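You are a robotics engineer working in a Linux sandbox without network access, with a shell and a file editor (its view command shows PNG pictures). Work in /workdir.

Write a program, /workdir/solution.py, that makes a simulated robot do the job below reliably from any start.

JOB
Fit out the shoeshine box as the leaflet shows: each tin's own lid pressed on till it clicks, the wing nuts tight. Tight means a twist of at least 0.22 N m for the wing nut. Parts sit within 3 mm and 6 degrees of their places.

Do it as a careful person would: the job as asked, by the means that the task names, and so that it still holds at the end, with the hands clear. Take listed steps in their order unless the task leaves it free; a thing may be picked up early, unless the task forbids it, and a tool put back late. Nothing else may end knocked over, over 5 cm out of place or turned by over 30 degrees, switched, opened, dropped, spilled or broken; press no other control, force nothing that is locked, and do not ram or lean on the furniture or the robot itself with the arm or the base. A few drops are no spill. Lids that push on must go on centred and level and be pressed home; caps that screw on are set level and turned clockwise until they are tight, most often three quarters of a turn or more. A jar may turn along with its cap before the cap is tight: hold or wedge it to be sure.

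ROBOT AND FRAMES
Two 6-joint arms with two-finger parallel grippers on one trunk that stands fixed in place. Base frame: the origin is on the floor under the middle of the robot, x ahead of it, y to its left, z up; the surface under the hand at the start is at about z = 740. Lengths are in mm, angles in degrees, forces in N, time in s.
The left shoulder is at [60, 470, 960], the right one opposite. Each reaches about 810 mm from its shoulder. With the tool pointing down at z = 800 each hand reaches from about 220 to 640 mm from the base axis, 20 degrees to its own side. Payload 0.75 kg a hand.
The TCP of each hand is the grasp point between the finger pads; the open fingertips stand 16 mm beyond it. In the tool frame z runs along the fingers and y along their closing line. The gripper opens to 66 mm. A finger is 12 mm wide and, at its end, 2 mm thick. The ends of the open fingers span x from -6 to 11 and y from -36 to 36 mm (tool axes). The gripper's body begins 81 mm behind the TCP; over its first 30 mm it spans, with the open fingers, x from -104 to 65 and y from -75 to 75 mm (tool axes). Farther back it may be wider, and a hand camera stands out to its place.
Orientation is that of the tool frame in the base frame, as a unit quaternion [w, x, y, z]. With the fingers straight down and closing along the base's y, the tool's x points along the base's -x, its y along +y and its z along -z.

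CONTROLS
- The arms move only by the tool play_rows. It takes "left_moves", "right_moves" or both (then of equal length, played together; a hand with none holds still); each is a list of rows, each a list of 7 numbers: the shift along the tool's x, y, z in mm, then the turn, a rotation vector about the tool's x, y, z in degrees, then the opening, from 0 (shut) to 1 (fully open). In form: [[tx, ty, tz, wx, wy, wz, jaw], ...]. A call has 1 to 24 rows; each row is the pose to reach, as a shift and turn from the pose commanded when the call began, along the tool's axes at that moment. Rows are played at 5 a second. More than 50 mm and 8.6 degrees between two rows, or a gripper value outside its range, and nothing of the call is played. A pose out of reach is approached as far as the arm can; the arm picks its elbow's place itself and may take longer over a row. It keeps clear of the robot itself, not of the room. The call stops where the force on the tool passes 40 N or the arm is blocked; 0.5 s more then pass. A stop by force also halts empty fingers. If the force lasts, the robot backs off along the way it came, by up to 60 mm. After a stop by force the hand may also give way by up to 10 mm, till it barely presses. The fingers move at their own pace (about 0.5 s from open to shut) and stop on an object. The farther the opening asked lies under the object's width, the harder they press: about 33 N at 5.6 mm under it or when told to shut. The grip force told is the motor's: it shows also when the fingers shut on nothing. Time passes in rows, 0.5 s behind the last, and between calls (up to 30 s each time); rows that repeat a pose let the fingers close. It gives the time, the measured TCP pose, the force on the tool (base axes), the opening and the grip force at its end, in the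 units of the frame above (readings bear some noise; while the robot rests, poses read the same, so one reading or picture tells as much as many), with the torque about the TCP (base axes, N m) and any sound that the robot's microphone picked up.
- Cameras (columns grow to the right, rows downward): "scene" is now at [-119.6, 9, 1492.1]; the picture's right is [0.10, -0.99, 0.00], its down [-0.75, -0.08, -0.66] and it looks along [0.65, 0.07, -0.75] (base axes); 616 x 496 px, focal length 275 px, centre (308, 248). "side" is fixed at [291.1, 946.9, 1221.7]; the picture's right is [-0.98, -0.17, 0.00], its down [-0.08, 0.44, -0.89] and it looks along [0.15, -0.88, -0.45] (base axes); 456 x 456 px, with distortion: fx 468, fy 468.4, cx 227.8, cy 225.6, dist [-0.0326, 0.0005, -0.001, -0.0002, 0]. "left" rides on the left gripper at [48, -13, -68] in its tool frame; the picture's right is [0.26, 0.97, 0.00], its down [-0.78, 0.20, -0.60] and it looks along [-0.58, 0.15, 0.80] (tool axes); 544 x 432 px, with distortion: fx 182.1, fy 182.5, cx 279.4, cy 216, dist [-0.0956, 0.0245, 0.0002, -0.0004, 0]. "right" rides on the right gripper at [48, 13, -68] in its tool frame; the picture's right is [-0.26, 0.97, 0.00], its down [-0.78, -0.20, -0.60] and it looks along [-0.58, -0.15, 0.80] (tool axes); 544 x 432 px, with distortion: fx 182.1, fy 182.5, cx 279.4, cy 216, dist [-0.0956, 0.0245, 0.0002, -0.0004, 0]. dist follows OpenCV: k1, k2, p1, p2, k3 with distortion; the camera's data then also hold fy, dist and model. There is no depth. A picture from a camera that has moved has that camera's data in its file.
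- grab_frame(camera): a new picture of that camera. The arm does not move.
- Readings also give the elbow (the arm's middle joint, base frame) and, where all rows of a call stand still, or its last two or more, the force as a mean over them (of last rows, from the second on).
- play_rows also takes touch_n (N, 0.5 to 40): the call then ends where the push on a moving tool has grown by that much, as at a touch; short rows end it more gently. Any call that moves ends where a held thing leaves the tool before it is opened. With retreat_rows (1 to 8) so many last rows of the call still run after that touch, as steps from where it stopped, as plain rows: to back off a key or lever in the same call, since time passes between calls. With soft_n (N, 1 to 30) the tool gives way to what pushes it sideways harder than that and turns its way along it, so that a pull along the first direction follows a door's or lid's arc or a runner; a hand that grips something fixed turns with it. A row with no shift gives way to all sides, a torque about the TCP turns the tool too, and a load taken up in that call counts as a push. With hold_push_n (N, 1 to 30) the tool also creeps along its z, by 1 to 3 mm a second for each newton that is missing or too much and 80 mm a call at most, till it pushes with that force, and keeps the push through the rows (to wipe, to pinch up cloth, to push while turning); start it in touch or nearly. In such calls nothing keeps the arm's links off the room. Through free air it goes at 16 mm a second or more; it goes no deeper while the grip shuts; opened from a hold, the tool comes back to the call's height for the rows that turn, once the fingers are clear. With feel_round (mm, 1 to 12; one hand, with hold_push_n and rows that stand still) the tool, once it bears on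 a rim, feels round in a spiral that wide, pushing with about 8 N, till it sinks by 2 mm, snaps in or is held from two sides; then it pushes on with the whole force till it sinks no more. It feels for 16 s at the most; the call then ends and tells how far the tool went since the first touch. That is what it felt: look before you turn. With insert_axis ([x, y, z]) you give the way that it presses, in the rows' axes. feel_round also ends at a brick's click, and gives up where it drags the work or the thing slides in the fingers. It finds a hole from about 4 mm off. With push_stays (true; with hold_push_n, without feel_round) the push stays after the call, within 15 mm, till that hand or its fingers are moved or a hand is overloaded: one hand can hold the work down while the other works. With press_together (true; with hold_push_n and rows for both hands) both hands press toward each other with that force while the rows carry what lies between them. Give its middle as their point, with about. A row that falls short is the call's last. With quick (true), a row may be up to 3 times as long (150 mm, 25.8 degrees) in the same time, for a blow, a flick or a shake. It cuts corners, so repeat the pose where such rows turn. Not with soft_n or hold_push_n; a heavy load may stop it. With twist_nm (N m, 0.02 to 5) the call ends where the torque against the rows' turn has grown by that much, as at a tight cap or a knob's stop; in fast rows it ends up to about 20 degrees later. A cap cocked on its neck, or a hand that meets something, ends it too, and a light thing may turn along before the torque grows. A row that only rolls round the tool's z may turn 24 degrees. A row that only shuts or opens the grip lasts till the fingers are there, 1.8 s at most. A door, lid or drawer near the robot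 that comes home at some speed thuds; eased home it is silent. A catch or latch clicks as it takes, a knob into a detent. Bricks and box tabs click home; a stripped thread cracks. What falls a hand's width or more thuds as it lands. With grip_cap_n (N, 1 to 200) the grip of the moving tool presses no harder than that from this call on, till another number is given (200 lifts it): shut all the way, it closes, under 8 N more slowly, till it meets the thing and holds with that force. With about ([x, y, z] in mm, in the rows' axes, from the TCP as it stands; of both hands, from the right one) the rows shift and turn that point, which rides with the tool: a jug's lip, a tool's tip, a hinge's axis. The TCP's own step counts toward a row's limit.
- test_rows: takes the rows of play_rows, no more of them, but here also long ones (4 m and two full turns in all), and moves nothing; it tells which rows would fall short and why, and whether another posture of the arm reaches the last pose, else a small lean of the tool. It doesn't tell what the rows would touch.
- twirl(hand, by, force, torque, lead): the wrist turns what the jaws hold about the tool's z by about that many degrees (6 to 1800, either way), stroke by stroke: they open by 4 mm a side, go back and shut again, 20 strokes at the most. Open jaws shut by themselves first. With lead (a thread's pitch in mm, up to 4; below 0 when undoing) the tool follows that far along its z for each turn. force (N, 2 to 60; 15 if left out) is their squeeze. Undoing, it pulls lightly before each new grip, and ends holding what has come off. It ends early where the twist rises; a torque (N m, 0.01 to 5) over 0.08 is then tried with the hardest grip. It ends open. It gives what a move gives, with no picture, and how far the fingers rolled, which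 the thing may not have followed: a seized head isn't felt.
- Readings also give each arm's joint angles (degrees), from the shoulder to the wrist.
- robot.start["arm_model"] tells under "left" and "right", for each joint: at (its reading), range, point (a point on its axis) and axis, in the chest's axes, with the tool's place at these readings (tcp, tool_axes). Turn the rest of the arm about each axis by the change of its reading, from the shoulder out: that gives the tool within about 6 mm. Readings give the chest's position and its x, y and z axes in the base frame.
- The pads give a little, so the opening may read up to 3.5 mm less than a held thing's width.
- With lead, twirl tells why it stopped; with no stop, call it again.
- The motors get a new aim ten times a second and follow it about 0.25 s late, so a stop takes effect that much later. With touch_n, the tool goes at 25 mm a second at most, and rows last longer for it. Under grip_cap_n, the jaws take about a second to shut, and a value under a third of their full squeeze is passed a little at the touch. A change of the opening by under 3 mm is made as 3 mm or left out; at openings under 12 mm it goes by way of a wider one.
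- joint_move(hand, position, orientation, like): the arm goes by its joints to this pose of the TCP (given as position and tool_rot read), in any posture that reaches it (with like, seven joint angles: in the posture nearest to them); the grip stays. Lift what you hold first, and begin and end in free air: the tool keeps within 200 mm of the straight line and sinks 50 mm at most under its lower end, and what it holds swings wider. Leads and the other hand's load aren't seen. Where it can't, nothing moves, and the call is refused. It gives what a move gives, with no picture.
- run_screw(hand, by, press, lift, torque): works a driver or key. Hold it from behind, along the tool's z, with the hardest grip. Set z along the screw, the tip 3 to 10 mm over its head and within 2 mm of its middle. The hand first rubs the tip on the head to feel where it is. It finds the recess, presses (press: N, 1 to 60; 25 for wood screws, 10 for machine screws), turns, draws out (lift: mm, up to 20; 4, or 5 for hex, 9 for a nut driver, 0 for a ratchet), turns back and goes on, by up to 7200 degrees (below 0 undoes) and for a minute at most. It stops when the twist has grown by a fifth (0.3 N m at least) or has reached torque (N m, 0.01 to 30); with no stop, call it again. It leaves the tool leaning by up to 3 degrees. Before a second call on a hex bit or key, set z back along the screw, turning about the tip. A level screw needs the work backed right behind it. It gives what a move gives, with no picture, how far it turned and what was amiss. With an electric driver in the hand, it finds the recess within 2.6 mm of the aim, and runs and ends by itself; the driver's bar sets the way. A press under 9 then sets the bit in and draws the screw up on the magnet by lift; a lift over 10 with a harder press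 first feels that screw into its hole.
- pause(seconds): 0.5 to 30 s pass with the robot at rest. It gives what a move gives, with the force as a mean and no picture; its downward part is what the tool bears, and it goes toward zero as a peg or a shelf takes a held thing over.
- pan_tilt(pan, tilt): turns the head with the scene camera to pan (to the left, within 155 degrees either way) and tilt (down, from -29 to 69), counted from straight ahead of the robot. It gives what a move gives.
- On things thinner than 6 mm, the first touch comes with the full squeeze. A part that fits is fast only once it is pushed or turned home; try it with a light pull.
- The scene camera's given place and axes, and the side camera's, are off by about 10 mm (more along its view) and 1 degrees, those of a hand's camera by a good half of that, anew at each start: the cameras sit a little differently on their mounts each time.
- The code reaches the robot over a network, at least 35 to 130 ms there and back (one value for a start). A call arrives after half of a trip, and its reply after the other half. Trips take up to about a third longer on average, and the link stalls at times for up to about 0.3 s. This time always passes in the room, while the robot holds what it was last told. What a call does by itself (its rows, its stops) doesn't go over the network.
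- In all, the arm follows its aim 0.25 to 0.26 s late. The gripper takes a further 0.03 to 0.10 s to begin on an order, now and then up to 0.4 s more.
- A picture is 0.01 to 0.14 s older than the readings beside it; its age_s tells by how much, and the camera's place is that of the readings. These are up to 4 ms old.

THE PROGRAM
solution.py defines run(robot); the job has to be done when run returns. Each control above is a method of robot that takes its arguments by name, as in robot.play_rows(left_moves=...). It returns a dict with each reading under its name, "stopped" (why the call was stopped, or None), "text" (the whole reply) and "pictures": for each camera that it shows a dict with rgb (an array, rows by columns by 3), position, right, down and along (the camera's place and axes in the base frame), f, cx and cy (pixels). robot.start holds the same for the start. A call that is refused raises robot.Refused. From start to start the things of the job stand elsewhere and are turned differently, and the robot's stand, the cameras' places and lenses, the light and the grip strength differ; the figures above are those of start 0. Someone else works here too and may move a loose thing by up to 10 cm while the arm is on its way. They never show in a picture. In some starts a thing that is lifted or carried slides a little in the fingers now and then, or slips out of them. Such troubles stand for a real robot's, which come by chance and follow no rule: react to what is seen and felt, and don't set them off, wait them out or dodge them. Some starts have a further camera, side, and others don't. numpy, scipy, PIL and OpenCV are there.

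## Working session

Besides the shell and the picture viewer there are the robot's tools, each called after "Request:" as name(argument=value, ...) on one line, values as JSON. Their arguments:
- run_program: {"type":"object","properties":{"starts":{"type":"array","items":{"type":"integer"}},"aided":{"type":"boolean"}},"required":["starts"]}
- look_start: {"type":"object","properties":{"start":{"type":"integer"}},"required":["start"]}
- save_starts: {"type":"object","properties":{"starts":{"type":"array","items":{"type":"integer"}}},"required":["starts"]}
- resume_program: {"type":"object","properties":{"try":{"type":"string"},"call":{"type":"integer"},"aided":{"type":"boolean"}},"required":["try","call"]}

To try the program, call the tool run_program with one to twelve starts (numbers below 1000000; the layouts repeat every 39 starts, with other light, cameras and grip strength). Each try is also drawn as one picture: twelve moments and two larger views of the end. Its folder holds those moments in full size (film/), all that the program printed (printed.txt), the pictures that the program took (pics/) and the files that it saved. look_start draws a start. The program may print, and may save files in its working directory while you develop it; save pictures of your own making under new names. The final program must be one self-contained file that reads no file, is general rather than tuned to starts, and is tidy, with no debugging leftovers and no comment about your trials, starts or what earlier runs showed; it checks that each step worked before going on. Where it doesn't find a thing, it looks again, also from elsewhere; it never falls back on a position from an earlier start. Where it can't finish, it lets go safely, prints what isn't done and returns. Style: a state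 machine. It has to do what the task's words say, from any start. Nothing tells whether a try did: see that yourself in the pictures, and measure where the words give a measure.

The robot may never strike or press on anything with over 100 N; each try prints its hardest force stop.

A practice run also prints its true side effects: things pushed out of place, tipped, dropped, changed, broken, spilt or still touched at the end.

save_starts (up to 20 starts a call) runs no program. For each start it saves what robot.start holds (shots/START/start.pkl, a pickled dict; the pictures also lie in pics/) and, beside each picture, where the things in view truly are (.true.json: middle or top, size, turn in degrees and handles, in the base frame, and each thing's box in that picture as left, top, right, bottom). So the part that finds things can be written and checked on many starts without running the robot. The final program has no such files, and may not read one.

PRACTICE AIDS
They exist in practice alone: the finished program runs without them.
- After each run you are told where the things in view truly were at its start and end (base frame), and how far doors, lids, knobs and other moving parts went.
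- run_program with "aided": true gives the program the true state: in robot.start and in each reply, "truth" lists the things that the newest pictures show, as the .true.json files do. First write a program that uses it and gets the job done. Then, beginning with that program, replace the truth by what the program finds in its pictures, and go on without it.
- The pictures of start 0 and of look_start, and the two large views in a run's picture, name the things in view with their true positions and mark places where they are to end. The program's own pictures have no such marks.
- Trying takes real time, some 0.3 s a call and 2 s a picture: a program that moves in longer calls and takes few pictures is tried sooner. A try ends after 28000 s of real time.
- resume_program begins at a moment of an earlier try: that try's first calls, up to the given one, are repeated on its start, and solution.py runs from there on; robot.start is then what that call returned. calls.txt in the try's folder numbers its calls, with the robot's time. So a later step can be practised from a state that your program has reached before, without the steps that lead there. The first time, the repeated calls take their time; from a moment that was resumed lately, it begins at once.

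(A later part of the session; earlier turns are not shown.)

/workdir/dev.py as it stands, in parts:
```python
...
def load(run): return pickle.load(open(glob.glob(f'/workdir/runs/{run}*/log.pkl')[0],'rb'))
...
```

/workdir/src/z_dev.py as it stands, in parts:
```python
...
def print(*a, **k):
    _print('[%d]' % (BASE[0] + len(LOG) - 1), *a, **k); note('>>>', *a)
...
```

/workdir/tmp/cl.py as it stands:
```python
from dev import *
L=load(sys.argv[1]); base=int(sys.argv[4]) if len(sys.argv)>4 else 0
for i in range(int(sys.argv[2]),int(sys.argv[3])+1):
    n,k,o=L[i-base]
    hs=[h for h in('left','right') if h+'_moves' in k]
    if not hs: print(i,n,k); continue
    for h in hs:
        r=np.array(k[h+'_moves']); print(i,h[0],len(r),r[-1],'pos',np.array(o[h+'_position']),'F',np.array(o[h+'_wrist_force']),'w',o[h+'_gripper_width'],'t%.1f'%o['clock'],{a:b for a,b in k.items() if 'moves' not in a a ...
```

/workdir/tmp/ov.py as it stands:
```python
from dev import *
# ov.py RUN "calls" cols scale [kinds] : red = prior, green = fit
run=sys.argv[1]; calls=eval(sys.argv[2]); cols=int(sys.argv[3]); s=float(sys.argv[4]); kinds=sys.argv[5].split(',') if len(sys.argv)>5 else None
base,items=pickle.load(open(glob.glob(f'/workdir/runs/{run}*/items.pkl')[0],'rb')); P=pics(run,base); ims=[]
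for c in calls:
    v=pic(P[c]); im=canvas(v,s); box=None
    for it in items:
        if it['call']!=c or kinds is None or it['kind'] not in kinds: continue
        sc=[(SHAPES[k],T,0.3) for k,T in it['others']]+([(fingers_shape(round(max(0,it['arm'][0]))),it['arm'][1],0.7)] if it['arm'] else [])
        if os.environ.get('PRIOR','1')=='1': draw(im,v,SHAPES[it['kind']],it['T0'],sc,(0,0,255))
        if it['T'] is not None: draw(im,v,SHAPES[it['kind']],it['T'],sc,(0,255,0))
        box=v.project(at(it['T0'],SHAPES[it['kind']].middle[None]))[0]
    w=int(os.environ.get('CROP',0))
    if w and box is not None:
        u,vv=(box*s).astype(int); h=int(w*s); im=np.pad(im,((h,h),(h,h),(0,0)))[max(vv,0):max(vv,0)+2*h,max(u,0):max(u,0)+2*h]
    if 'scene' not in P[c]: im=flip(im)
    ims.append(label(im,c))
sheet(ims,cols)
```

Request:
run_program(starts=[183,184,185,186,187,188,189,190,191,192,193,194], aided=true)

```text
start 183: the program ran to its end; ended at 1516 s after 958 calls; force stops 1, the hardest at 40 N; side effects: none; picture: runs/044_start183/film.png
truly, at the start (base frame, mm): shoeshine box middle [528.0, -30.0, 815.0], turned -90.0 degrees; long divider middle [447.0, -236.0, 764.0], turned 1.0 degrees; short divider middle [448.0, -278.0, 764.0], turned 1.0 degrees; short divider middle [449.0, -320.0, 764.0], turned 1.0 degrees; small black polish tin middle [561.0, 366.0, 751.0], turned 80.0 degrees; small brown polish tin middle [326.0, 201.0, 751.0], turned 129.0 degrees; small neutral polish tin middle [464.0, 190.0, 751.0], turned 76.0 degrees; blue-capped bottle middle [435.0, 343.0, 784.0], turned -93.0 degrees; red-capped bottle middle [542.0, 245.0, 784.0], turned 96.0 degrees; round dauber middle [288.0, -504.0, 782.0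], turned -177.0 degrees; round dauber middle [719.0, -249.0, 782.0], turned 121.0 degrees; footrest bar middle [319.0, -23.0, 748.0], turned -94.0 degrees; rubber-topped foot pad middle [653.0, -396.0, 753.0], turned 80.0 degrees; black tin lid middle [398.0, 429.0, 745.0], turned -129.0 degrees; brown tin lid middle [609.0, 181.0, 745.0], turned 84.0 degrees; neutral tin lid middle [302.0, 348.0, 745.0], turned 159.0 degrees
truly, at the end (base frame, mm): shoeshine box middle [475.0, 0.0, 815.0], turned -87.0 degrees; long divider middle [475.0, 0.0, 770.0], turned 93.0 degrees; short divider middle [474.0, 46.0, 770.0], turned -177.0 degrees; short divider middle [477.0, -47.0, 770.0], turned -177.0 degrees; small black polish tin middle [433.0, 92.0, 756.0], turned -127.0 degrees; small brown polish tin middle [437.0, -3.0, 756.0], turned 82.0 degrees; small neutral polish tin middle [441.0, -97.0, 756.0], turned 12.0 degrees; blue-capped bottle middle [511.0, 96.0, 789.0], turned 4.0 degrees; red-capped bottle middle [519.0, -94.0, 789.0], turned 168.0 degrees; round dauber middle [515.0, -20.0, 787.0], turned 176.0 degrees; round dauber middle [514.0, 23.0, 787.0], turned 135.0 degrees; footrest bar middle [476.0, 0.0, 870.0], turned -87.0 degrees; rubber-topped foot pad middle [476.0, -1.0, 878.0], turned 93.0 degrees; black tin lid middle [433.0, 92.0, 764.0], turned -166.0 degrees; brown tin lid middle [437.0, -3.0, 764.0], turned 57.0 degrees; neutral tin lid middle [441.0, -97.0, 764.0], turned 95.0 degrees
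[297] APPROACH: the neutral tin is not where it was
[958] the box is fitted out
[958] calls 959 real 1896 cpu 155

start 184: the program ran to its end; ended at 1442 s after 911 calls; force stops 0; side effects: none; picture: runs/044_start184/film.png
truly, at the start (base frame, mm): shoeshine box middle [510.0, 42.0, 815.0], turned -125.0 degrees; long divider middle [455.0, -170.0, 764.0], turned 0.0 degrees; short divider middle [455.0, -212.0, 764.0], turned 0.0 degrees; short divider middle [455.0, -254.0, 764.0], turned 0.0 degrees; small black polish tin middle [486.0, 389.0, 751.0], turned -42.0 degrees; small brown polish tin middle [564.0, 505.0, 751.0], turned 77.0 degrees; small neutral polish tin middle [536.0, 289.0, 751.0], turned -38.0 degrees; blue-capped bottle middle [451.0, 259.0, 784.0], turned -123.0 degrees; red-capped bottle middle [617.0, 266.0, 784.0], turned -29.0 degrees; round dauber middle [683.0, -279.0, 782.0], turned -176.0 degrees; round dauber middle [396.0, -431.0, 782.0], turned 94.0 degrees; footrest bar middle [292.0, 54.0, 748.0], turned -93.0 degrees; rubber-topped foot pad middle [395.0, -350.0, 760.0], turned 0.0 degrees; black tin lid middle [400.0, 498.0, 745.0], turned 15.0 degrees; brown tin lid middle [359.0, 342.0, 745.0], turned 166.0 degrees; neutral tin lid middle [319.0, 422.0, 745.0], turned -179.0 degrees
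truly, at the end (base frame, mm): shoeshine box middle [451.0, 51.0, 815.0], turned -93.0 degrees; long divider middle [451.0, 51.0, 770.0], turned -93.0 degrees; short divider middle [454.0, 98.0, 770.0], turned 177.0 degrees; short divider middle [448.0, 4.0, 770.0], turned 177.0 degrees; small black polish tin middle [417.0, 149.0, 756.0], turned 170.0 degrees; small brown polish tin middle [412.0, 53.0, 756.0], turned 39.0 degrees; small neutral polish tin middle [408.0, -42.0, 756.0], turned -167.0 degrees; blue-capped bottle middle [495.0, 143.0, 789.0], turned 144.0 degrees; red-capped bottle middle [484.0, -46.0, 789.0], turned -87.0 degrees; round dauber middle [491.0, 70.0, 787.0], turned -170.0 degrees; round dauber middle [489.0, 28.0, 787.0], turned 81.0 degrees; footrest bar middle [452.0, 52.0, 870.0], turned -93.0 degrees; rubber-topped foot pad middle [451.0, 52.0, 878.0], turned -94.0 degrees; black tin lid middle [417.0, 149.0, 764.0], turned 176.0 degrees; brown tin lid middle [412.0, 53.0, 764.0], turned -62.0 degrees; neutral tin lid middle [408.0, -42.0, 764.0], turned 51.0 degrees
[911] the box is fitted out
[911] calls 912 real 1771 cpu 91

start 185: the program ran to its end; ended at 279 s after 109 calls; force stops 0; side effects: none; picture: runs/044_start185/film.png
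truly, at the start (base frame, mm): shoeshine box middle [447.0, 59.0, 815.0], turned -88.0 degrees; long divider middle [455.0, -170.0, 764.0], turned 0.0 degrees; short divider middle [455.0, -212.0, 764.0], turned 0.0 degrees; short divider middle [455.0, -254.0, 764.0], turned 0.0 degrees; small black polish tin middle [419.0, 386.0, 751.0], turned -76.0 degrees; small brown polish tin middle [510.0, 397.0, 751.0], turned -14.0 degrees; small neutral polish tin middle [436.0, 295.0, 751.0], turned -165.0 degrees; blue-capped bottle middle [669.0, 321.0, 784.0], turned -118.0 degrees; red-capped bottle middle [586.0, 341.0, 784.0], turned -6.0 degrees; round dauber middle [676.0, -261.0, 782.0], turned 114.0 degrees; round dauber middle [586.0, 8.0, 782.0], turned -12.0 degrees; footrest bar middle [293.0, 31.0, 748.0], turned -84.0 degrees; rubber-topped foot pad middle [371.0, -445.0, 753.0], turned 11.0 degrees; black tin lid middle [618.0, 443.0, 745.0], turned -43.0 degrees; brown tin lid middle [614.0, 149.0, 745.0], turned -53.0 degrees; neutral tin lid middle [310.0, 425.0, 745.0], turned -59.0 degrees
truly, at the end (base frame, mm): shoeshine box middle [414.0, 62.0, 815.0], turned -76.0 degrees; long divider middle [455.0, -170.0, 764.0], turned 0.0 degrees; short divider middle [455.0, -212.0, 764.0], turned 0.0 degrees; short divider middle [455.0, -254.0, 764.0], turned 0.0 degrees; small black polish tin middle [419.0, 386.0, 751.0], turned -76.0 degrees; small brown polish tin middle [510.0, 397.0, 751.0], turned -14.0 degrees; small neutral polish tin middle [436.0, 295.0, 751.0], turned -165.0 degrees; blue-capped bottle middle [669.0, 321.0, 784.0], turned -118.0 degrees; red-capped bottle middle [586.0, 341.0, 784.0], turned -6.0 degrees; round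 dauber middle [676.0, -261.0, 782.0], turned 114.0 degrees; round dauber middle [586.0, 8.0, 782.0], turned -12.0 degrees; footrest bar middle [408.0, 540.0, 748.0], turned 0.0 degrees; rubber-topped foot pad middle [371.0, -445.0, 753.0], turned 11.0 degrees; black tin lid middle [618.0, 443.0, 745.0], turned -43.0 degrees; brown tin lid middle [614.0, 149.0, 745.0], turned -53.0 degrees; neutral tin lid middle [310.0, 425.0, 745.0], turned -59.0 degrees
~~~^^^^^^^^^^^^^^^^^^^^^^^^^^^^^^^^^^^^^^^^^^^^^^^^^^^^^^^^
  File "solution.py", line 1770, in travel
    arm.follow(path, opening)
    ~~~~~~~~~~^^^^^^^^^^^^^^^
  File "solution.py", line 1298, in follow
    return self.cell.play({self: (path, self.opening if opening is None else opening)}, free, **options)
           ~~~~~~~~~~~~~~^^^^^^^^^^^^^^^^^^^^^^^^^^^^^^^^^^^^^^^^^^^^^^^^^^^^^^^^^^^^^^^^^^^^^^^^^^^^^^^
  File "solution.py", line 1385, in play
    reply = self.robot.play_rows(**{arm.hand + "_moves": plan[0] for arm, plan in plans.items()}, **options)
  File "solution.py", line 3129, in g
    o = f(**k); LOG.append((n, k, _strip(o))); s.note(o)
           ~~~~~~~~~~~~^^
Refused: row 1 steps farther than a row can; nothing moved
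[98] LOOK_OVER: row 1 steps farther than a row can; nothing moved
[98] not done: long, short, short, black tin, brown tin, neutral tin, black lid, brown lid, neutral lid, blue bottle, dauber, dauber, red bottle, bar, nut, nut, pad
Traceback (most recent call last):
  File "solution.py", line 3268, in g
    try: return f(self)
                ~^^^^^^
  File "solution.py", line 3104, in finish
    self.hands.park()
    ~~~~~~~~~~~~~~~^^
  File "solution.py", line 2290, in park
    self.planner.travel(arm, arm.tool_at(joints_for(arm.hand, PARK[arm.hand])))
    ~~~~~~~~~~~~~~~~~~~^^^^^^^^^^^^^^^^^^^^^^^^^^^^^^^^^^^^^^^^^^^^^^^^^^^^^^^^
  File "solution.py", line 1770, in travel
    arm.follow(path, opening)
    ~~~~~~~~~~^^^^^^^^^^^^^^^
  File "solution.py", line 1298, in follow
    return self.cell.play({self: (path, self.opening if opening is None else opening)}, free, **options)
           ~~~~~~~~~~~~~~^^^^^^^^^^^^^^^^^^^^^^^^^^^^^^^^^^^^^^^^^^^^^^^^^^^^^^^^^^^^^^^^^^^^^^^^^^^^^^^
  File "solution.py", line 1385, in play
    reply = self.robot.play_rows(**{arm.hand + "_moves": plan[0] for arm, plan in plans.items()}, **options)
  File "solution.py", line 3129, in g
    o = f(**k); LOG.append((n, k, _strip(o))); s.note(o)
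Refused: row 1 steps farther than a row can; nothing moved
[98] FINISH: row 1 steps farther than a row can; nothing moved
[98] calls 99 real 467 cpu 114

start 186: the program ran to its end; ended at 1871 s after 1158 calls; force stops 0; side effects: none; picture: runs/044_start186/film.png
truly, at the start (base frame, mm): shoeshine box middle [499.0, -33.0, 815.0], turned -89.0 degrees; long divider middle [508.0, -257.0, 764.0], turned 7.0 degrees; short divider middle [514.0, -298.0, 764.0], turned 7.0 degrees; short divider middle [519.0, -340.0, 764.0], turned 7.0 degrees; small black polish tin middle [626.0, 255.0, 751.0], turned 176.0 degrees; small brown polish tin middle [593.0, 382.0, 751.0], turned 59.0 degrees; small neutral polish tin middle [521.0, 209.0, 751.0], turned -11.0 degrees; blue-capped bottle middle [363.0, 355.0, 784.0], turned -156.0 degrees; red-capped bottle middle [470.0, 510.0, 784.0], turned -19.0 degrees; round dauber middle [602.0, -446.0, 782.0], turned -77.0 degrees; round dauber middle [378.0, -536.0, 782.0], turned -93.0 degrees; footrest bar middle [341.0, -49.0, 748.0], turned -95.0 degrees; rubber-topped foot pad middle [345.0, -437.0, 760.0], turned 1.0 degrees; black tin lid middle [310.0, 459.0, 745.0], turned -58.0 degrees; brown tin lid middle [394.0, 181.0, 745.0], turned 177.0 degrees; neutral tin lid middle [461.0, 334.0, 745.0], turned 17.0 degrees
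truly, at the end (base frame, mm): shoeshine box middle [503.0, -16.0, 815.0], turned -86.0 degrees; long divider middle [503.0, -15.0, 770.0], turned 94.0 degrees; short divider middle [499.0, 31.0, 770.0], turned 4.0 degrees; short divider middle [507.0, -63.0, 770.0], turned -176.0 degrees; small black polish tin middle [458.0, 77.0, 756.0], turned -107.0 degrees; small brown polish tin middle [465.0, -19.0, 756.0], turned 22.0 degrees; small neutral polish tin middle [472.0, -114.0, 756.0], turned -163.0 degrees; blue-capped bottle middle [534.0, 83.0, 789.0], turned 167.0 degrees; red-capped bottle middle [548.0, -108.0, 789.0], turned -9.0 degrees; round dauber middle [540.0, 8.0, 787.0], turned -82.0 degrees; round dauber middle [543.0, -34.0, 787.0], turned -102.0 degrees; footrest bar middle [503.0, -16.0, 870.0], turned -86.0 degrees; rubber-topped foot pad middle [504.0, -16.0, 878.0], turned -86.0 degrees; black tin lid middle [458.0, 77.0, 764.0], turned -103.0 degrees; brown tin lid middle [465.0, -19.0, 764.0], turned 105.0 degrees; neutral tin lid middle [472.0, -114.0, 764.0], turned 161.0 degrees
[367] PICK: a move was cut short: stopped in row 6 (left hand): the held thing left the tool; the commanded pose is now the measured one
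[383] INSERT: a move was cut short: stopped in row 10 (left hand): the held thing left the tool; the commanded pose is now the measured one
[1158] the box is fitted out
[1158] calls 1159 real 2142 cpu 161

start 187: the program ran to its end; ended at 689 s after 342 calls; force stops 0; side effects: none; picture: runs/044_start187/film.png
truly, at the start (base frame, mm): shoeshine box middle [559.0, 45.0, 815.0], turned -109.0 degrees; long divider middle [450.0, -179.0, 764.0], turned -1.0 degrees; short divider middle [450.0, -221.0, 764.0], turned -1.0 degrees; short divider middle [449.0, -263.0, 764.0], turned -1.0 degrees; small black polish tin middle [477.0, 394.0, 751.0], turned -94.0 degrees; small brown polish tin middle [509.0, 545.0, 751.0], turned 69.0 degrees; small neutral polish tin middle [614.0, 336.0, 751.0], turned -116.0 degrees; blue-capped bottle middle [294.0, 588.0, 784.0], turned -129.0 degrees; red-capped bottle middle [523.0, 291.0, 784.0], turned 9.0 degrees; round dauber middle [622.0, -273.0, 782.0], turned 17.0 degrees; round dauber middle [693.0, -177.0, 782.0], turned -135.0 degrees; footrest bar middle [305.0, 126.0, 748.0], turned -85.0 degrees; rubber-topped foot pad middle [263.0, -310.0, 753.0], turned 94.0 degrees; black tin lid middle [306.0, 344.0, 745.0], turned -179.0 degrees; brown tin lid middle [402.0, 284.0, 745.0], turned 1.0 degrees; neutral tin lid middle [600.0, 453.0, 745.0], turned 136.0 degrees
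truly, at the end (base frame, mm): shoeshine box middle [421.0, 54.0, 815.0], turned -76.0 degrees; long divider middle [421.0, 54.0, 770.0], turned 104.0 degrees; short divider middle [410.0, 99.0, 770.0], turned 14.0 degrees; short divider middle [433.0, 8.0, 770.0], turned -166.0 degrees; small black polish tin middle [360.0, 137.0, 756.0], turned 136.0 degrees; small brown polish tin middle [383.0, 44.0, 756.0], turned 48.0 degrees; small neutral polish tin middle [407.0, -48.0, 756.0], turned 163.0 degrees; blue-capped bottle middle [294.0, 588.0, 784.0], turned -129.0 degrees; red-capped bottle middle [523.0, 291.0, 784.0], turned 9.0 degrees; round dauber middle [622.0, -273.0, 782.0], turned 17.0 degrees; round dauber middle [693.0, -177.0, 782.0], turned -135.0 degrees; footrest bar middle [337.0, 391.0, 757.0], turned 60.0 degrees; rubber-topped foot pad middle [263.0, -310.0, 753.0], turned 94.0 degrees; black tin lid middle [306.0, 344.0, 745.0], turned -179.0 degrees; brown tin lid middle [402.0, 284.0, 745.0], turned 1.0 degrees; neutral tin lid middle [600.0, 453.0, 745.0], turned 136.0 degrees
[297] SLIDE: no fingertip gets at the black lid
[312] SLIDE: no fingertip gets at the black lid
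[323] SLIDE: no fingertip gets at the black lid
[332] SLIDE: no fingertip gets at the black lid
[341] SLIDE: no fingertip gets at the black lid
[342] not done: black lid, brown lid, neutral lid, blue bottle, dauber, dauber, red bottle, bar, nut, nut, pad
[342] calls 343 real 1105 cpu 174

start 188: the program ran to its end; ended at 1502 s after 983 calls; force stops 0; side effects: none; picture: runs/044_start188/film.png
truly, at the start (base frame, mm): shoeshine box middle [561.0, 23.0, 815.0], turned -91.0 degrees; long divider middle [462.0, -227.0, 764.0], turned 3.0 degrees; short divider middle [464.0, -268.0, 764.0], turned 3.0 degrees; short divider middle [467.0, -310.0, 764.0], turned 3.0 degrees; small black polish tin middle [500.0, 408.0, 751.0], turned 123.0 degrees; small brown polish tin middle [511.0, 513.0, 751.0], turned -175.0 degrees; small neutral polish tin middle [642.0, 236.0, 751.0], turned 24.0 degrees; blue-capped bottle middle [531.0, 278.0, 784.0], turned 157.0 degrees; red-capped bottle middle [419.0, 170.0, 784.0], turned 88.0 degrees; round dauber middle [686.0, -94.0, 782.0], turned -58.0 degrees; round dauber middle [768.0, -228.0, 782.0], turned 137.0 degrees; footrest bar middle [355.0, 0.0, 748.0], turned -90.0 degrees; rubber-topped foot pad middle [598.0, -480.0, 752.0], turned -9.0 degrees; black tin lid middle [388.0, 525.0, 745.0], turned -23.0 degrees; brown tin lid middle [384.0, 374.0, 745.0], turned 152.0 degrees; neutral tin lid middle [633.0, 343.0, 745.0], turned 165.0 degrees
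truly, at the end (base frame, mm): shoeshine box middle [425.0, 19.0, 815.0], turned -86.0 degrees; long divider middle [425.0, 19.0, 770.0], turned 94.0 degrees; short divider middle [422.0, 66.0, 770.0], turned -176.0 degrees; short divider middle [429.0, -28.0, 770.0], turned -176.0 degrees; small black polish tin middle [378.0, 111.0, 756.0], turned -21.0 degrees; small brown polish tin middle [386.0, 16.0, 756.0], turned -137.0 degrees; small neutral polish tin middle [392.0, -79.0, 756.0], turned 40.0 degrees; blue-capped bottle middle [456.0, 117.0, 789.0], turned 71.0 degrees; red-capped bottle middle [470.0, -73.0, 789.0], turned 17.0 degrees; round dauber middle [462.0, 43.0, 787.0], turned -79.0 degrees; round dauber middle [465.0, 2.0, 787.0], turned 103.0 degrees; footrest bar middle [425.0, 20.0, 870.0], turned 94.0 degrees; rubber-topped foot pad middle [426.0, 20.0, 878.0], turned 94.0 degrees; black tin lid middle [378.0, 111.0, 764.0], turned -60.0 degrees; brown tin lid middle [386.0, 16.0, 764.0], turned -99.0 degrees; neutral tin lid middle [392.0, -79.0, 764.0], turned 119.0 degrees
[643] APPROACH: the wing nut is not where it was
[983] the box is fitted out
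[983] calls 984 real 1878 cpu 190

start 189: the program ran to its end; ended at 1607 s after 993 calls; force stops 0; side effects: none; picture: runs/044_start189/film.png
truly, at the start (base frame, mm): shoeshine box middle [601.0, 76.0, 815.0], turned -92.0 degrees; long divider middle [433.0, -214.0, 764.0], turned 3.0 degrees; short divider middle [435.0, -255.0, 764.0], turned 3.0 degrees; short divider middle [437.0, -297.0, 764.0], turned 3.0 degrees; small black polish tin middle [349.0, 545.0, 751.0], turned -45.0 degrees; small brown polish tin middle [612.0, 340.0, 751.0], turned -74.0 degrees; small neutral polish tin middle [446.0, 381.0, 751.0], turned 0.0 degrees; blue-capped bottle middle [456.0, 525.0, 784.0], turned 94.0 degrees; red-capped bottle middle [358.0, 414.0, 784.0], turned -105.0 degrees; round dauber middle [572.0, -481.0, 782.0], turned -61.0 degrees; round dauber middle [627.0, -125.0, 782.0], turned 3.0 degrees; footrest bar middle [328.0, 27.0, 748.0], turned -90.0 degrees; rubber-topped foot pad middle [720.0, -361.0, 753.0], turned 112.0 degrees; black tin lid middle [711.0, 405.0, 745.0], turned -13.0 degrees; brown tin lid middle [433.0, 179.0, 745.0], turned 147.0 degrees; neutral tin lid middle [326.0, 261.0, 745.0], turned 122.0 degrees
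truly, at the end (base frame, mm): shoeshine box middle [425.0, 29.0, 815.0], turned -82.0 degrees; long divider middle [425.0, 29.0, 770.0], turned 99.0 degrees; short divider middle [418.0, 75.0, 770.0], turned -172.0 degrees; short divider middle [432.0, -17.0, 770.0], turned -172.0 degrees; small black polish tin middle [371.0, 118.0, 756.0], turned -96.0 degrees; small brown polish tin middle [386.0, 25.0, 756.0], turned -86.0 degrees; small neutral polish tin middle [401.0, -71.0, 756.0], turned -78.0 degrees; blue-capped bottle middle [448.0, 130.0, 789.0], turned 13.0 degrees; red-capped bottle middle [477.0, -60.0, 789.0], turned 164.0 degrees; round dauber middle [467.0, 14.0, 787.0], turned -42.0 degrees; round dauber middle [460.0, 56.0, 787.0], turned 11.0 degrees; footrest bar middle [425.0, 28.0, 870.0], turned -81.0 degrees; rubber-topped foot pad middle [425.0, 29.0, 878.0], turned -81.0 degrees; black tin lid middle [371.0, 118.0, 764.0], turned 34.0 degrees; brown tin lid middle [386.0, 25.0, 764.0], turned 12.0 degrees; neutral tin lid middle [401.0, -71.0, 764.0], turned -134.0 degrees
[958] PICK: the right arm can't reach there
[993] the box is fitted out
[993] calls 994 real 2004 cpu 175

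start 190: the program ran to its end; ended at 1717 s after 1018 calls; force stops 0; side effects: none; picture: runs/044_start190/film.png
truly, at the start (base frame, mm): shoeshine box middle [505.0, 3.0, 815.0], turned -123.0 degrees; long divider middle [491.0, -216.0, 764.0], turned -2.0 degrees; short divider middle [489.0, -258.0, 764.0], turned -2.0 degrees; short divider middle [487.0, -300.0, 764.0], turned -2.0 degrees; small black polish tin middle [359.0, 392.0, 751.0], turned 0.0 degrees; small brown polish tin middle [612.0, 367.0, 751.0], turned -47.0 degrees; small neutral polish tin middle [508.0, 268.0, 751.0], turned -90.0 degrees; blue-capped bottle middle [412.0, 314.0, 784.0], turned -37.0 degrees; red-capped bottle middle [509.0, 391.0, 784.0], turned 74.0 degrees; round dauber middle [303.0, -509.0, 782.0], turned 62.0 degrees; round dauber middle [276.0, -205.0, 782.0], turned -84.0 degrees; footrest bar middle [293.0, 38.0, 748.0], turned -87.0 degrees; rubber-topped foot pad middle [639.0, -374.0, 752.0], turned 98.0 degrees; black tin lid middle [291.0, 497.0, 745.0], turned -108.0 degrees; brown tin lid middle [387.0, 233.0, 745.0], turned -2.0 degrees; neutral tin lid middle [409.0, 504.0, 745.0], turned -178.0 degrees
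truly, at the end (base frame, mm): shoeshine box middle [444.0, 27.0, 815.0], turned -84.0 degrees; long divider middle [444.0, 27.0, 770.0], turned 96.0 degrees; short divider middle [440.0, 73.0, 770.0], turned 6.0 degrees; short divider middle [449.0, -20.0, 770.0], turned -174.0 degrees; small black polish tin middle [397.0, 118.0, 756.0], turned -150.0 degrees; small brown polish tin middle [405.0, 24.0, 756.0], turned -78.0 degrees; small neutral polish tin middle [414.0, -73.0, 756.0], turned 27.0 degrees; blue-capped bottle middle [473.0, 125.0, 789.0], turned -122.0 degrees; red-capped bottle middle [492.0, -65.0, 789.0], turned 0.0 degrees; round dauber middle [485.0, 9.0, 787.0], turned 58.0 degrees; round dauber middle [481.0, 52.0, 787.0], turned -139.0 degrees; footrest bar middle [444.0, 27.0, 870.0], turned 95.0 degrees; rubber-topped foot pad middle [666.0, -390.0, 752.0], turned 94.0 degrees; black tin lid middle [397.0, 118.0, 764.0], turned 22.0 degrees; brown tin lid middle [405.0, 24.0, 764.0], turned 79.0 degrees; neutral tin lid middle [414.0, -73.0, 764.0], turned 82.0 degrees
[920] PICK: the right hand has no proper hold
[937] SLIDE: the right hand bears on something
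[1018] not done: pad
[1018] calls 1019 real 1974 cpu 171

start 191: the program ran to its end; ended at 981 s after 356 calls; force stops 0; side effects: none; picture: runs/044_start191/film.png
truly, at the start (base frame, mm): shoeshine box middle [534.0, 30.0, 815.0], turned -86.0 degrees; long divider middle [521.0, -189.0, 764.0], turned 0.0 degrees; short divider middle [521.0, -231.0, 764.0], turned 0.0 degrees; short divider middle [521.0, -273.0, 764.0], turned 0.0 degrees; small black polish tin middle [401.0, 311.0, 751.0], turned 177.0 degrees; small brown polish tin middle [431.0, 544.0, 751.0], turned 151.0 degrees; small neutral polish tin middle [600.0, 282.0, 751.0], turned 109.0 degrees; blue-capped bottle middle [347.0, 547.0, 784.0], turned -132.0 degrees; red-capped bottle middle [481.0, 338.0, 784.0], turned 122.0 degrees; round dauber middle [533.0, -459.0, 782.0], turned 157.0 degrees; round dauber middle [350.0, -241.0, 782.0], turned -151.0 degrees; footrest bar middle [310.0, 46.0, 748.0], turned -91.0 degrees; rubber-topped foot pad middle [398.0, -433.0, 753.0], turned -5.0 degrees; black tin lid middle [272.0, 502.0, 745.0], turned -85.0 degrees; brown tin lid middle [301.0, 292.0, 745.0], turned -86.0 degrees; neutral tin lid middle [292.0, 404.0, 745.0], turned -70.0 degrees
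truly, at the end (base frame, mm): shoeshine box middle [414.0, 46.0, 815.0], turned -79.0 degrees; long divider middle [414.0, 46.0, 770.0], turned 101.0 degrees; short divider middle [405.0, 92.0, 770.0], turned 11.0 degrees; short divider middle [423.0, -1.0, 770.0], turned 11.0 degrees; small black polish tin middle [358.0, 133.0, 756.0], turned -14.0 degrees; small brown polish tin middle [431.0, 134.0, 763.0], turned 103.0 degrees; small neutral polish tin middle [600.0, 282.0, 751.0], turned 109.0 degrees; blue-capped bottle middle [347.0, 547.0, 784.0], turned -132.0 degrees; red-capped bottle middle [481.0, 338.0, 784.0], turned 122.0 degrees; round dauber middle [533.0, -459.0, 782.0], turned 157.0 degrees; round dauber middle [350.0, -241.0, 782.0], turned -151.0 degrees; footrest bar middle [536.0, 441.0, 748.0], turned 1.0 degrees; rubber-topped foot pad middle [398.0, -433.0, 753.0], turned -5.0 degrees; black tin lid middle [272.0, 502.0, 745.0], turned -85.0 degrees; brown tin lid middle [301.0, 292.0, 745.0], turned -86.0 degrees; neutral tin lid middle [292.0, 404.0, 745.0], turned -70.0 degrees
[199] INSERT: a move was cut short: stopped in row 5 (left hand): the held thing left the tool; the commanded pose is now the measured one
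[243] INSERT: a move was cut short: stopped in row 22 (left hand): the held thing left the tool; the commanded pose is now the measured one
[258] TRACE: the brown tin is not to be seen
[280] SEARCH: a part is missing
[296] TRACE: the brown tin is not to be seen
[317] SEARCH: a part is missing
[333] TRACE: the brown tin is not to be seen
[336] PLAN: there is no way to bring the brown tin
[353] TRACE: the brown tin is not to be seen
[356] not done: brown tin, neutral tin, black lid, brown lid, neutral lid, blue bottle, dauber, dauber, red bottle, bar, nut, nut, pad
[356] calls 357 real 1540 cpu 455

start 192: the program ran to its end; ended at 1369 s after 881 calls; force stops 1, the hardest at 45 N; side effects: none; picture: runs/044_start192/film.png
truly, at the start (base frame, mm): shoeshine box middle [470.0, -5.0, 815.0], turned -80.0 degrees; long divider middle [451.0, -223.0, 764.0], turned -2.0 degrees; short divider middle [449.0, -265.0, 764.0], turned -2.0 degrees; short divider middle [448.0, -307.0, 764.0], turned -2.0 degrees; small black polish tin middle [379.0, 315.0, 751.0], turned -66.0 degrees; small brown polish tin middle [507.0, 215.0, 751.0], turned 48.0 degrees; small neutral polish tin middle [522.0, 357.0, 751.0], turned -41.0 degrees; blue-capped bottle middle [602.0, 310.0, 784.0], turned -179.0 degrees; red-capped bottle middle [621.0, 56.0, 784.0], turned -19.0 degrees; round dauber middle [527.0, -479.0, 782.0], turned 22.0 degrees; round dauber middle [719.0, -403.0, 782.0], turned 73.0 degrees; footrest bar middle [285.0, -14.0, 748.0], turned -92.0 degrees; rubber-topped foot pad middle [395.0, -400.0, 760.0], turned 0.0 degrees; black tin lid middle [520.0, 446.0, 745.0], turned -95.0 degrees; brown tin lid middle [331.0, 215.0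, 745.0], turned -179.0 degrees; neutral tin lid middle [269.0, 361.0, 745.0], turned -102.0 degrees
truly, at the end (base frame, mm): shoeshine box middle [446.0, -5.0, 815.0], turned -90.0 degrees; long divider middle [446.0, -5.0, 770.0], turned -90.0 degrees; short divider middle [447.0, 42.0, 770.0], turned 180.0 degrees; short divider middle [446.0, -52.0, 770.0], turned 180.0 degrees; small black polish tin middle [408.0, 91.0, 756.0], turned 149.0 degrees; small brown polish tin middle [406.0, -4.0, 756.0], turned 3.0 degrees; small neutral polish tin middle [405.0, -100.0, 756.0], turned -112.0 degrees; blue-capped bottle middle [485.0, 89.0, 789.0], turned 156.0 degrees; red-capped bottle middle [485.0, -101.0, 789.0], turned -44.0 degrees; round dauber middle [485.0, -26.0, 787.0], turned 36.0 degrees; round dauber middle [485.0, 15.0, 787.0], turned 114.0 degrees; footrest bar middle [445.0, -5.0, 870.0], turned -90.0 degrees; rubber-topped foot pad middle [445.0, -6.0, 878.0], turned -90.0 degrees; black tin lid middle [408.0, 91.0, 764.0], turned -122.0 degrees; brown tin lid middle [406.0, -4.0, 764.0], turned 66.0 degrees; neutral tin lid middle [405.0, -100.0, 764.0], turned -18.0 degrees
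[881] the box is fitted out
[881] calls 882 real 1705 cpu 105

start 193: the program ran to its end; ended at 583 s after 276 calls; force stops 0; side effects: none; picture: runs/044_start193/film.png
truly, at the start (base frame, mm): shoeshine box middle [538.0, 30.0, 815.0], turned -176.0 degrees; long divider middle [570.0, -173.0, 764.0], turned -11.0 degrees; short divider middle [562.0, -214.0, 764.0], turned -11.0 degrees; short divider middle [554.0, -256.0, 764.0], turned -11.0 degrees; small black polish tin middle [585.0, 226.0, 751.0], turned 142.0 degrees; small brown polish tin middle [522.0, 493.0, 751.0], turned 116.0 degrees; small neutral polish tin middle [461.0, 362.0, 751.0], turned 169.0 degrees; blue-capped bottle middle [503.0, 287.0, 784.0], turned 49.0 degrees; red-capped bottle middle [410.0, 184.0, 784.0], turned -12.0 degrees; round dauber middle [283.0, -420.0, 782.0], turned 112.0 degrees; round dauber middle [756.0, -282.0, 782.0], turned 38.0 degrees; footrest bar middle [323.0, 71.0, 748.0], turned -89.0 degrees; rubber-topped foot pad middle [514.0, -473.0, 753.0], turned 45.0 degrees; black tin lid middle [292.0, 493.0, 745.0], turned -38.0 degrees; brown tin lid middle [304.0, 384.0, 745.0], turned 96.0 degrees; neutral tin lid middle [481.0, 194.0, 745.0], turned 96.0 degrees
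truly, at the end (base frame, mm): shoeshine box middle [479.0, 81.0, 815.0], turned -100.0 degrees; long divider middle [480.0, 81.0, 770.0], turned 80.0 degrees; short divider middle [488.0, 128.0, 770.0], turned -10.0 degrees; short divider middle [556.0, -247.0, 764.0], turned -11.0 degrees; small black polish tin middle [610.0, 311.0, 751.0], turned 136.0 degrees; small brown polish tin middle [522.0, 493.0, 751.0], turned 116.0 degrees; small neutral polish tin middle [461.0, 362.0, 751.0], turned 169.0 degrees; blue-capped bottle middle [503.0, 287.0, 784.0], turned 49.0 degrees; red-capped bottle middle [357.0, 297.0, 784.0], turned -12.0 degrees; round dauber middle [283.0, -420.0, 782.0], turned 112.0 degrees; round dauber middle [756.0, -282.0, 782.0], turned 38.0 degrees; footrest bar middle [323.0, 71.0, 748.0], turned -89.0 degrees; rubber-topped foot pad middle [514.0, -473.0, 753.0], turned 45.0 degrees; black tin lid middle [292.0, 493.0, 745.0], turned -38.0 degrees; brown tin lid middle [304.0, 384.0, 745.0], turned 96.0 degrees; neutral tin lid middle [612.0, 416.0, 745.0], turned 95.0 degrees
[243] PLAN: there is no way to bring the short divider
[249] PLAN: there is no way to bring the short divider
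[258] SLIDE: no fingertip gets at the short divider
[267] SLIDE: no fingertip gets at the short divider
[275] SLIDE: no fingertip gets at the short divider
[276] not done: short, black tin, brown tin, neutral tin, black lid, brown lid, neutral lid, blue bottle, dauber, dauber, red bottle, bar, nut, nut, pad
[276] calls 277 real 1021 cpu 196

start 194: the program ran to its end; ended at 603 s after 175 calls; force stops 1, the hardest at 40 N; side effects: none; picture: runs/044_start194/film.png
truly, at the start (base frame, mm): shoeshine box middle [524.0, 9.0, 815.0], turned 12.0 degrees; long divider middle [458.0, -275.0, 764.0], turned 0.0 degrees; short divider middle [459.0, -317.0, 764.0], turned 0.0 degrees; short divider middle [459.0, -359.0, 764.0], turned 0.0 degrees; small black polish tin middle [491.0, 180.0, 751.0], turned 26.0 degrees; small brown polish tin middle [443.0, 350.0, 751.0], turned -50.0 degrees; small neutral polish tin middle [298.0, 486.0, 751.0], turned -62.0 degrees; blue-capped bottle middle [390.0, 213.0, 784.0], turned 178.0 degrees; red-capped bottle middle [634.0, 261.0, 784.0], turned 8.0 degrees; round dauber middle [718.0, -406.0, 782.0], turned 172.0 degrees; round dauber middle [603.0, -562.0, 782.0], turned 15.0 degrees; footrest bar middle [297.0, -73.0, 748.0], turned -94.0 degrees; rubber-topped foot pad middle [453.0, -184.0, 753.0], turned -171.0 degrees; black tin lid middle [302.0, 376.0, 745.0], turned -115.0 degrees; brown tin lid middle [266.0, 163.0, 745.0], turned -28.0 degrees; neutral tin lid middle [307.0, 285.0, 745.0], turned -94.0 degrees
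truly, at the end (base frame, mm): shoeshine box middle [439.0, 2.0, 825.0], turned 18.0 degrees; long divider middle [458.0, -275.0, 764.0], turned 0.0 degrees; short divider middle [459.0, -317.0, 764.0], turned 0.0 degrees; short divider middle [459.0, -359.0, 764.0], turned 0.0 degrees; small black polish tin middle [533.0, 280.0, 751.0], turned 26.0 degrees; small brown polish tin middle [443.0, 350.0, 751.0], turned -50.0 degrees; small neutral polish tin middle [298.0, 486.0, 751.0], turned -62.0 degrees; blue-capped bottle middle [398.0, 251.0, 784.0], turned 178.0 degrees; red-capped bottle middle [634.0, 261.0, 784.0], turned 8.0 degrees; round dauber middle [718.0, -406.0, 782.0], turned 172.0 degrees; round dauber middle [603.0, -562.0, 782.0], turned 15.0 degrees; footrest bar middle [295.0, -73.0, 748.0], turned -94.0 degrees; rubber-topped foot pad middle [451.0, -574.0, 753.0], turned 180.0 degrees; black tin lid middle [302.0, 376.0, 745.0], turned -115.0 degrees; brown tin lid middle [266.0, 163.0, 745.0], turned -28.0 degrees; neutral tin lid middle [307.0, 285.0, 745.0], turned -94.0 degrees
[101] MOVE_BOX: the left hand has no proper hold
[114] MOVE_BOX: the left hand has no proper hold
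[138] SLIDE: no fingertip gets at the footrest bar
[152] TRACE: the footrest bar is not to be seen
[155] SLIDE: no fingertip gets at the footrest bar
[171] TRACE: the footrest bar is not to be seen
[174] SLIDE: no fingertip gets at the footrest bar
[175] not done: long, short, short, black tin, brown tin, neutral tin, black lid, brown lid, neutral lid, blue bottle, dauber, dauber, red bottle, bar, nut, nut, pad
[175] calls 176 real 1263 cpu 494
```

```bash
cd /workdir; grep "==\|>>>\|locate\|!!" runs/044_start185/trace.txt | grep -v "^ *File\|Traceback" | cut -c1-230 | head -50
```

```text
== [0-21] t33 cpu30 SURVEY -> PLAN 
== [21-21] t33 cpu2 PLAN -> APPROACH wing nut at (374.0 217.7 740.0) -> (320.0 285.0 740.0) left cost 3.1 lean 25 drop 0
>>> APPROACH: the wing nut is not where it was
== [21-23] t68 cpu1 APPROACH -> RECOVER 
== [23-25] t73 cpu0 RECOVER -> LOOK_OVER 
== [25-27] t78 cpu0 LOOK_OVER -> PLAN missing ['wing nut']
== [27-27] t78 cpu0 PLAN -> TRACE 
[30]   locate wing nut 2 merit 0.93 (569.0 2.0 749.7) tilt 0 yaw 0 (3, 3, 0.02, 0.02, 0.02, 15) cpu 3 true []
[32]   locate wing nut 3 merit 1.06 (368.5 88.9 762.7) tilt 8 yaw 165 (5, 5, 5, 10, 10, 10) cpu 8 true []
[34]   locate wing nut 4 merit 0.89 (337.9 34.6 804.3) tilt 3 yaw -24 (5, 5, 5, 10, 10, 10) cpu 12 true []
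[37]   locate wing nut 5 merit 0.90 (451.5 303.9 766.2) tilt 103 yaw 117 (5, 5, 5, 10, 10, 10) cpu 13 true []
[39]   locate wing nut 6 merit 0.96 (370.5 21.5 755.0) tilt 11 yaw 162 (5, 5, 5, 10, 10, 10) cpu 14 true []
>>> TRACE: the wing nut is not to be seen
== [27-39] t140 cpu52 TRACE -> RECOVER 
== [39-39] t140 cpu0 RECOVER -> LOOK_OVER 
== [39-41] t158 cpu1 LOOK_OVER -> PLAN 
== [41-41] t158 cpu1 PLAN -> APPROACH footrest bar at (296.0 29.6 740.0) -> (410.0 540.0 740.0) left cost 0.0 lean 0 drop 0
== [41-44] t167 cpu0 APPROACH -> PICK 
== [44-52] t175 cpu0 PICK -> SET_DOWN 
== [52-62] t191 cpu1 SET_DOWN -> LOOK_OVER (411.5 538.3 740.0) true [408.0, 540.0, 748.0] yaw 0.0 tilt 0
== [62-64] t194 cpu0 LOOK_OVER -> PLAN 
== [64-64] t194 cpu1 PLAN -> MOVE_BOX (450.0 56.8) -88 -> (420.0 60.0) -75 pull 1
== [64-85] t223 cpu1 MOVE_BOX -> LOOK_OVER (416.9 60.3) -75.9 true [414.0, 62.0, 815.0] yaw -76.0 tilt 0
== [85-88] t232 cpu0 LOOK_OVER -> PLAN missing ['wing nut']
== [88-88] t232 cpu0 PLAN -> TRACE 
[92]   locate wing nut 2 merit 0.90 (728.1 -282.1 749.7) tilt 0 yaw 0 (3, 3, 0.02, 0.02, 0.02, 15) cpu 2 true []
[96]   locate wing nut 3 merit 1.01 (716.0 -100.6 758.5) tilt 99 yaw 44 (5, 5, 5, 10, 10, 10) cpu 7 true []
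[98]   locate wing nut 4 merit 1.05 (734.8 22.8 793.1) tilt 100 yaw 69 (5, 5, 5, 10, 10, 10) cpu 12 true []
>>> TRACE: row 1 steps farther than a row can; nothing moved
== [88-98] t265 cpu23 TRACE -> RECOVER 
== [98-98] t265 cpu0 RECOVER -> LOOK_OVER 
>>> LOOK_OVER: row 1 steps farther than a row can; nothing moved
== [98-98] t265 cpu0 LOOK_OVER -> RECOVER missing ['wing nut']
== [98-98] t265 cpu0 RECOVER -> LOOK_OVER 
>>> LOOK_OVER: row 1 steps farther than a row can; nothing moved
== [98-98] t265 cpu0 LOOK_OVER -> RECOVER missing ['wing nut']
== [98-98] t265 cpu0 RECOVER -> LOOK_OVER 
>>> LOOK_OVER: row 1 steps farther than a row can; nothing moved
== [98-98] t265 cpu0 LOOK_OVER -> RECOVER missing ['wing nut']
== [98-98] t265 cpu0 RECOVER -> LOOK_OVER 
>>> LOOK_OVER: row 1 steps farther than a row can; nothing moved
== [98-98] t265 cpu0 LOOK_OVER -> RECOVER missing ['wing nut']
== [98-98] t265 cpu0 RECOVER -> LOOK_OVER 
>>> LOOK_OVER: row 1 steps farther than a row can; nothing moved
== [98-98] t265 cpu0 LOOK_OVER -> RECOVER missing ['wing nut']
== [98-98] t265 cpu0 RECOVER -> LOOK_OVER 
>>> LOOK_OVER: row 1 steps farther than a row can; nothing moved
== [98-98] t265 cpu0 LOOK_OVER -> RECOVER missing ['wing nut']
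== [98-98] t265 cpu0 RECOVER -> LOOK_OVER 
>>> LOOK_OVER: row 1 steps farther than a row can; nothing moved
```

```bash
cd /workdir && ./py tmp/cl.py 044_start185 86 98 | cut -c1-200; cat > tmp/q1.py <<'EOF'
from dev import *
L=pickle.load(open('runs/044_start185/log.pkl','rb'))
for n in (93,94,95,97):
    o=L[n][2]
    if 'right_joint angles' in o: print(n,o['left_joint angles'],o['right_joint angles'])
EOF
./py tmp/q1.py; ./py tmp/ov.py 044_start185 "[3,5,7,9,11,14,16,18,20,23]" 4 0.85 nut
```

```text
86 l 16 [ 314.74  142.94 -154.34    1.09    2.98  -44.47    0.45] pos [ 251.8  519.1 1078.9] F [4.9 0.6 2.5] w 30.0 t226.7   
87 r 23 [ 437.2  -179.65 -176.05    2.39    4.47   42.48    0.45] pos [ 250.2 -520.9 1077. ] F [ 5.1 -0.8  2.6] w 30.0 t232.1   
88 grab_frame {'camera': 'scene'}
89 grab_frame {'camera': 'scene'}
90 l 24 [-296.58 -432.65  193.75   19.17  -21.87  -32.18    1.  ] pos [539.7  90.7 884.3] F [-7.5  6.2  1.3] w 66.1 t238.1   
91 l 2 [ 47.51 -29.38  31.29   4.18   1.14  -2.91   1.  ] pos [530.9  33.3 857.4] F [-7.6  6.9  0.4] w 66.1 t239.1   
92 grab_frame {'camera': 'left'}
93 l 24 [-153.79  370.57 -425.4   -24.79   18.27   31.31    1.  ] pos [ 293.1  515.6 1074.9] F [ 4.8 -0.1  2.8] w 66.1 t247.6   
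94 l 2 [42.17  6.85 -6.57  0.79  2.88  3.45  1.  ] pos [ 248.3  519.4 1081.9] F [5.5 0.5 2. ] w 66.1 t248.8   
95 r 24 [-424.34  193.86  247.55  -15.6   -53.73  -65.39    1.  ] pos [ 668.  -327.6  829.8] F [-8.  -0.1  1.7] w 66.1 t254.3   
96 grab_frame {'camera': 'right'}
97 r 13 [-128.27   96.83  125.61    9.88   12.56    5.88    1.  ] pos [ 661.1 -120.5  823.3] F [-8.2 -4.   2.4] w 66.1 t265.0   
98 grab_frame {'camera': 'right'}
93 [-10.7, -24.8, 0.0, 111.5, -0.4, 90.5, -7.4] [-15.3, -31.0, 0.0, 115.7, 0.2, 95.4, -15.5]
94 [-14.7, -30.9, 0.0, 114.5, 0.0, 96.6, -14.7] [-15.3, -31.1, 0.0, 115.7, 0.2, 95.4, -15.5]
95 [-15.0, -31.0, 0.0, 114.6, 0.2, 96.7, -14.9] [2.0, 47.6, 0.0, 75.9, 68.8, 40.5, -118.3]
97 [-15.0, -31.1, 0.0, 114.7, 0.2, 96.8, -14.9] [29.5, 55.2, 0.0, 57.2, 5.9, 24.2, -34.0]
```

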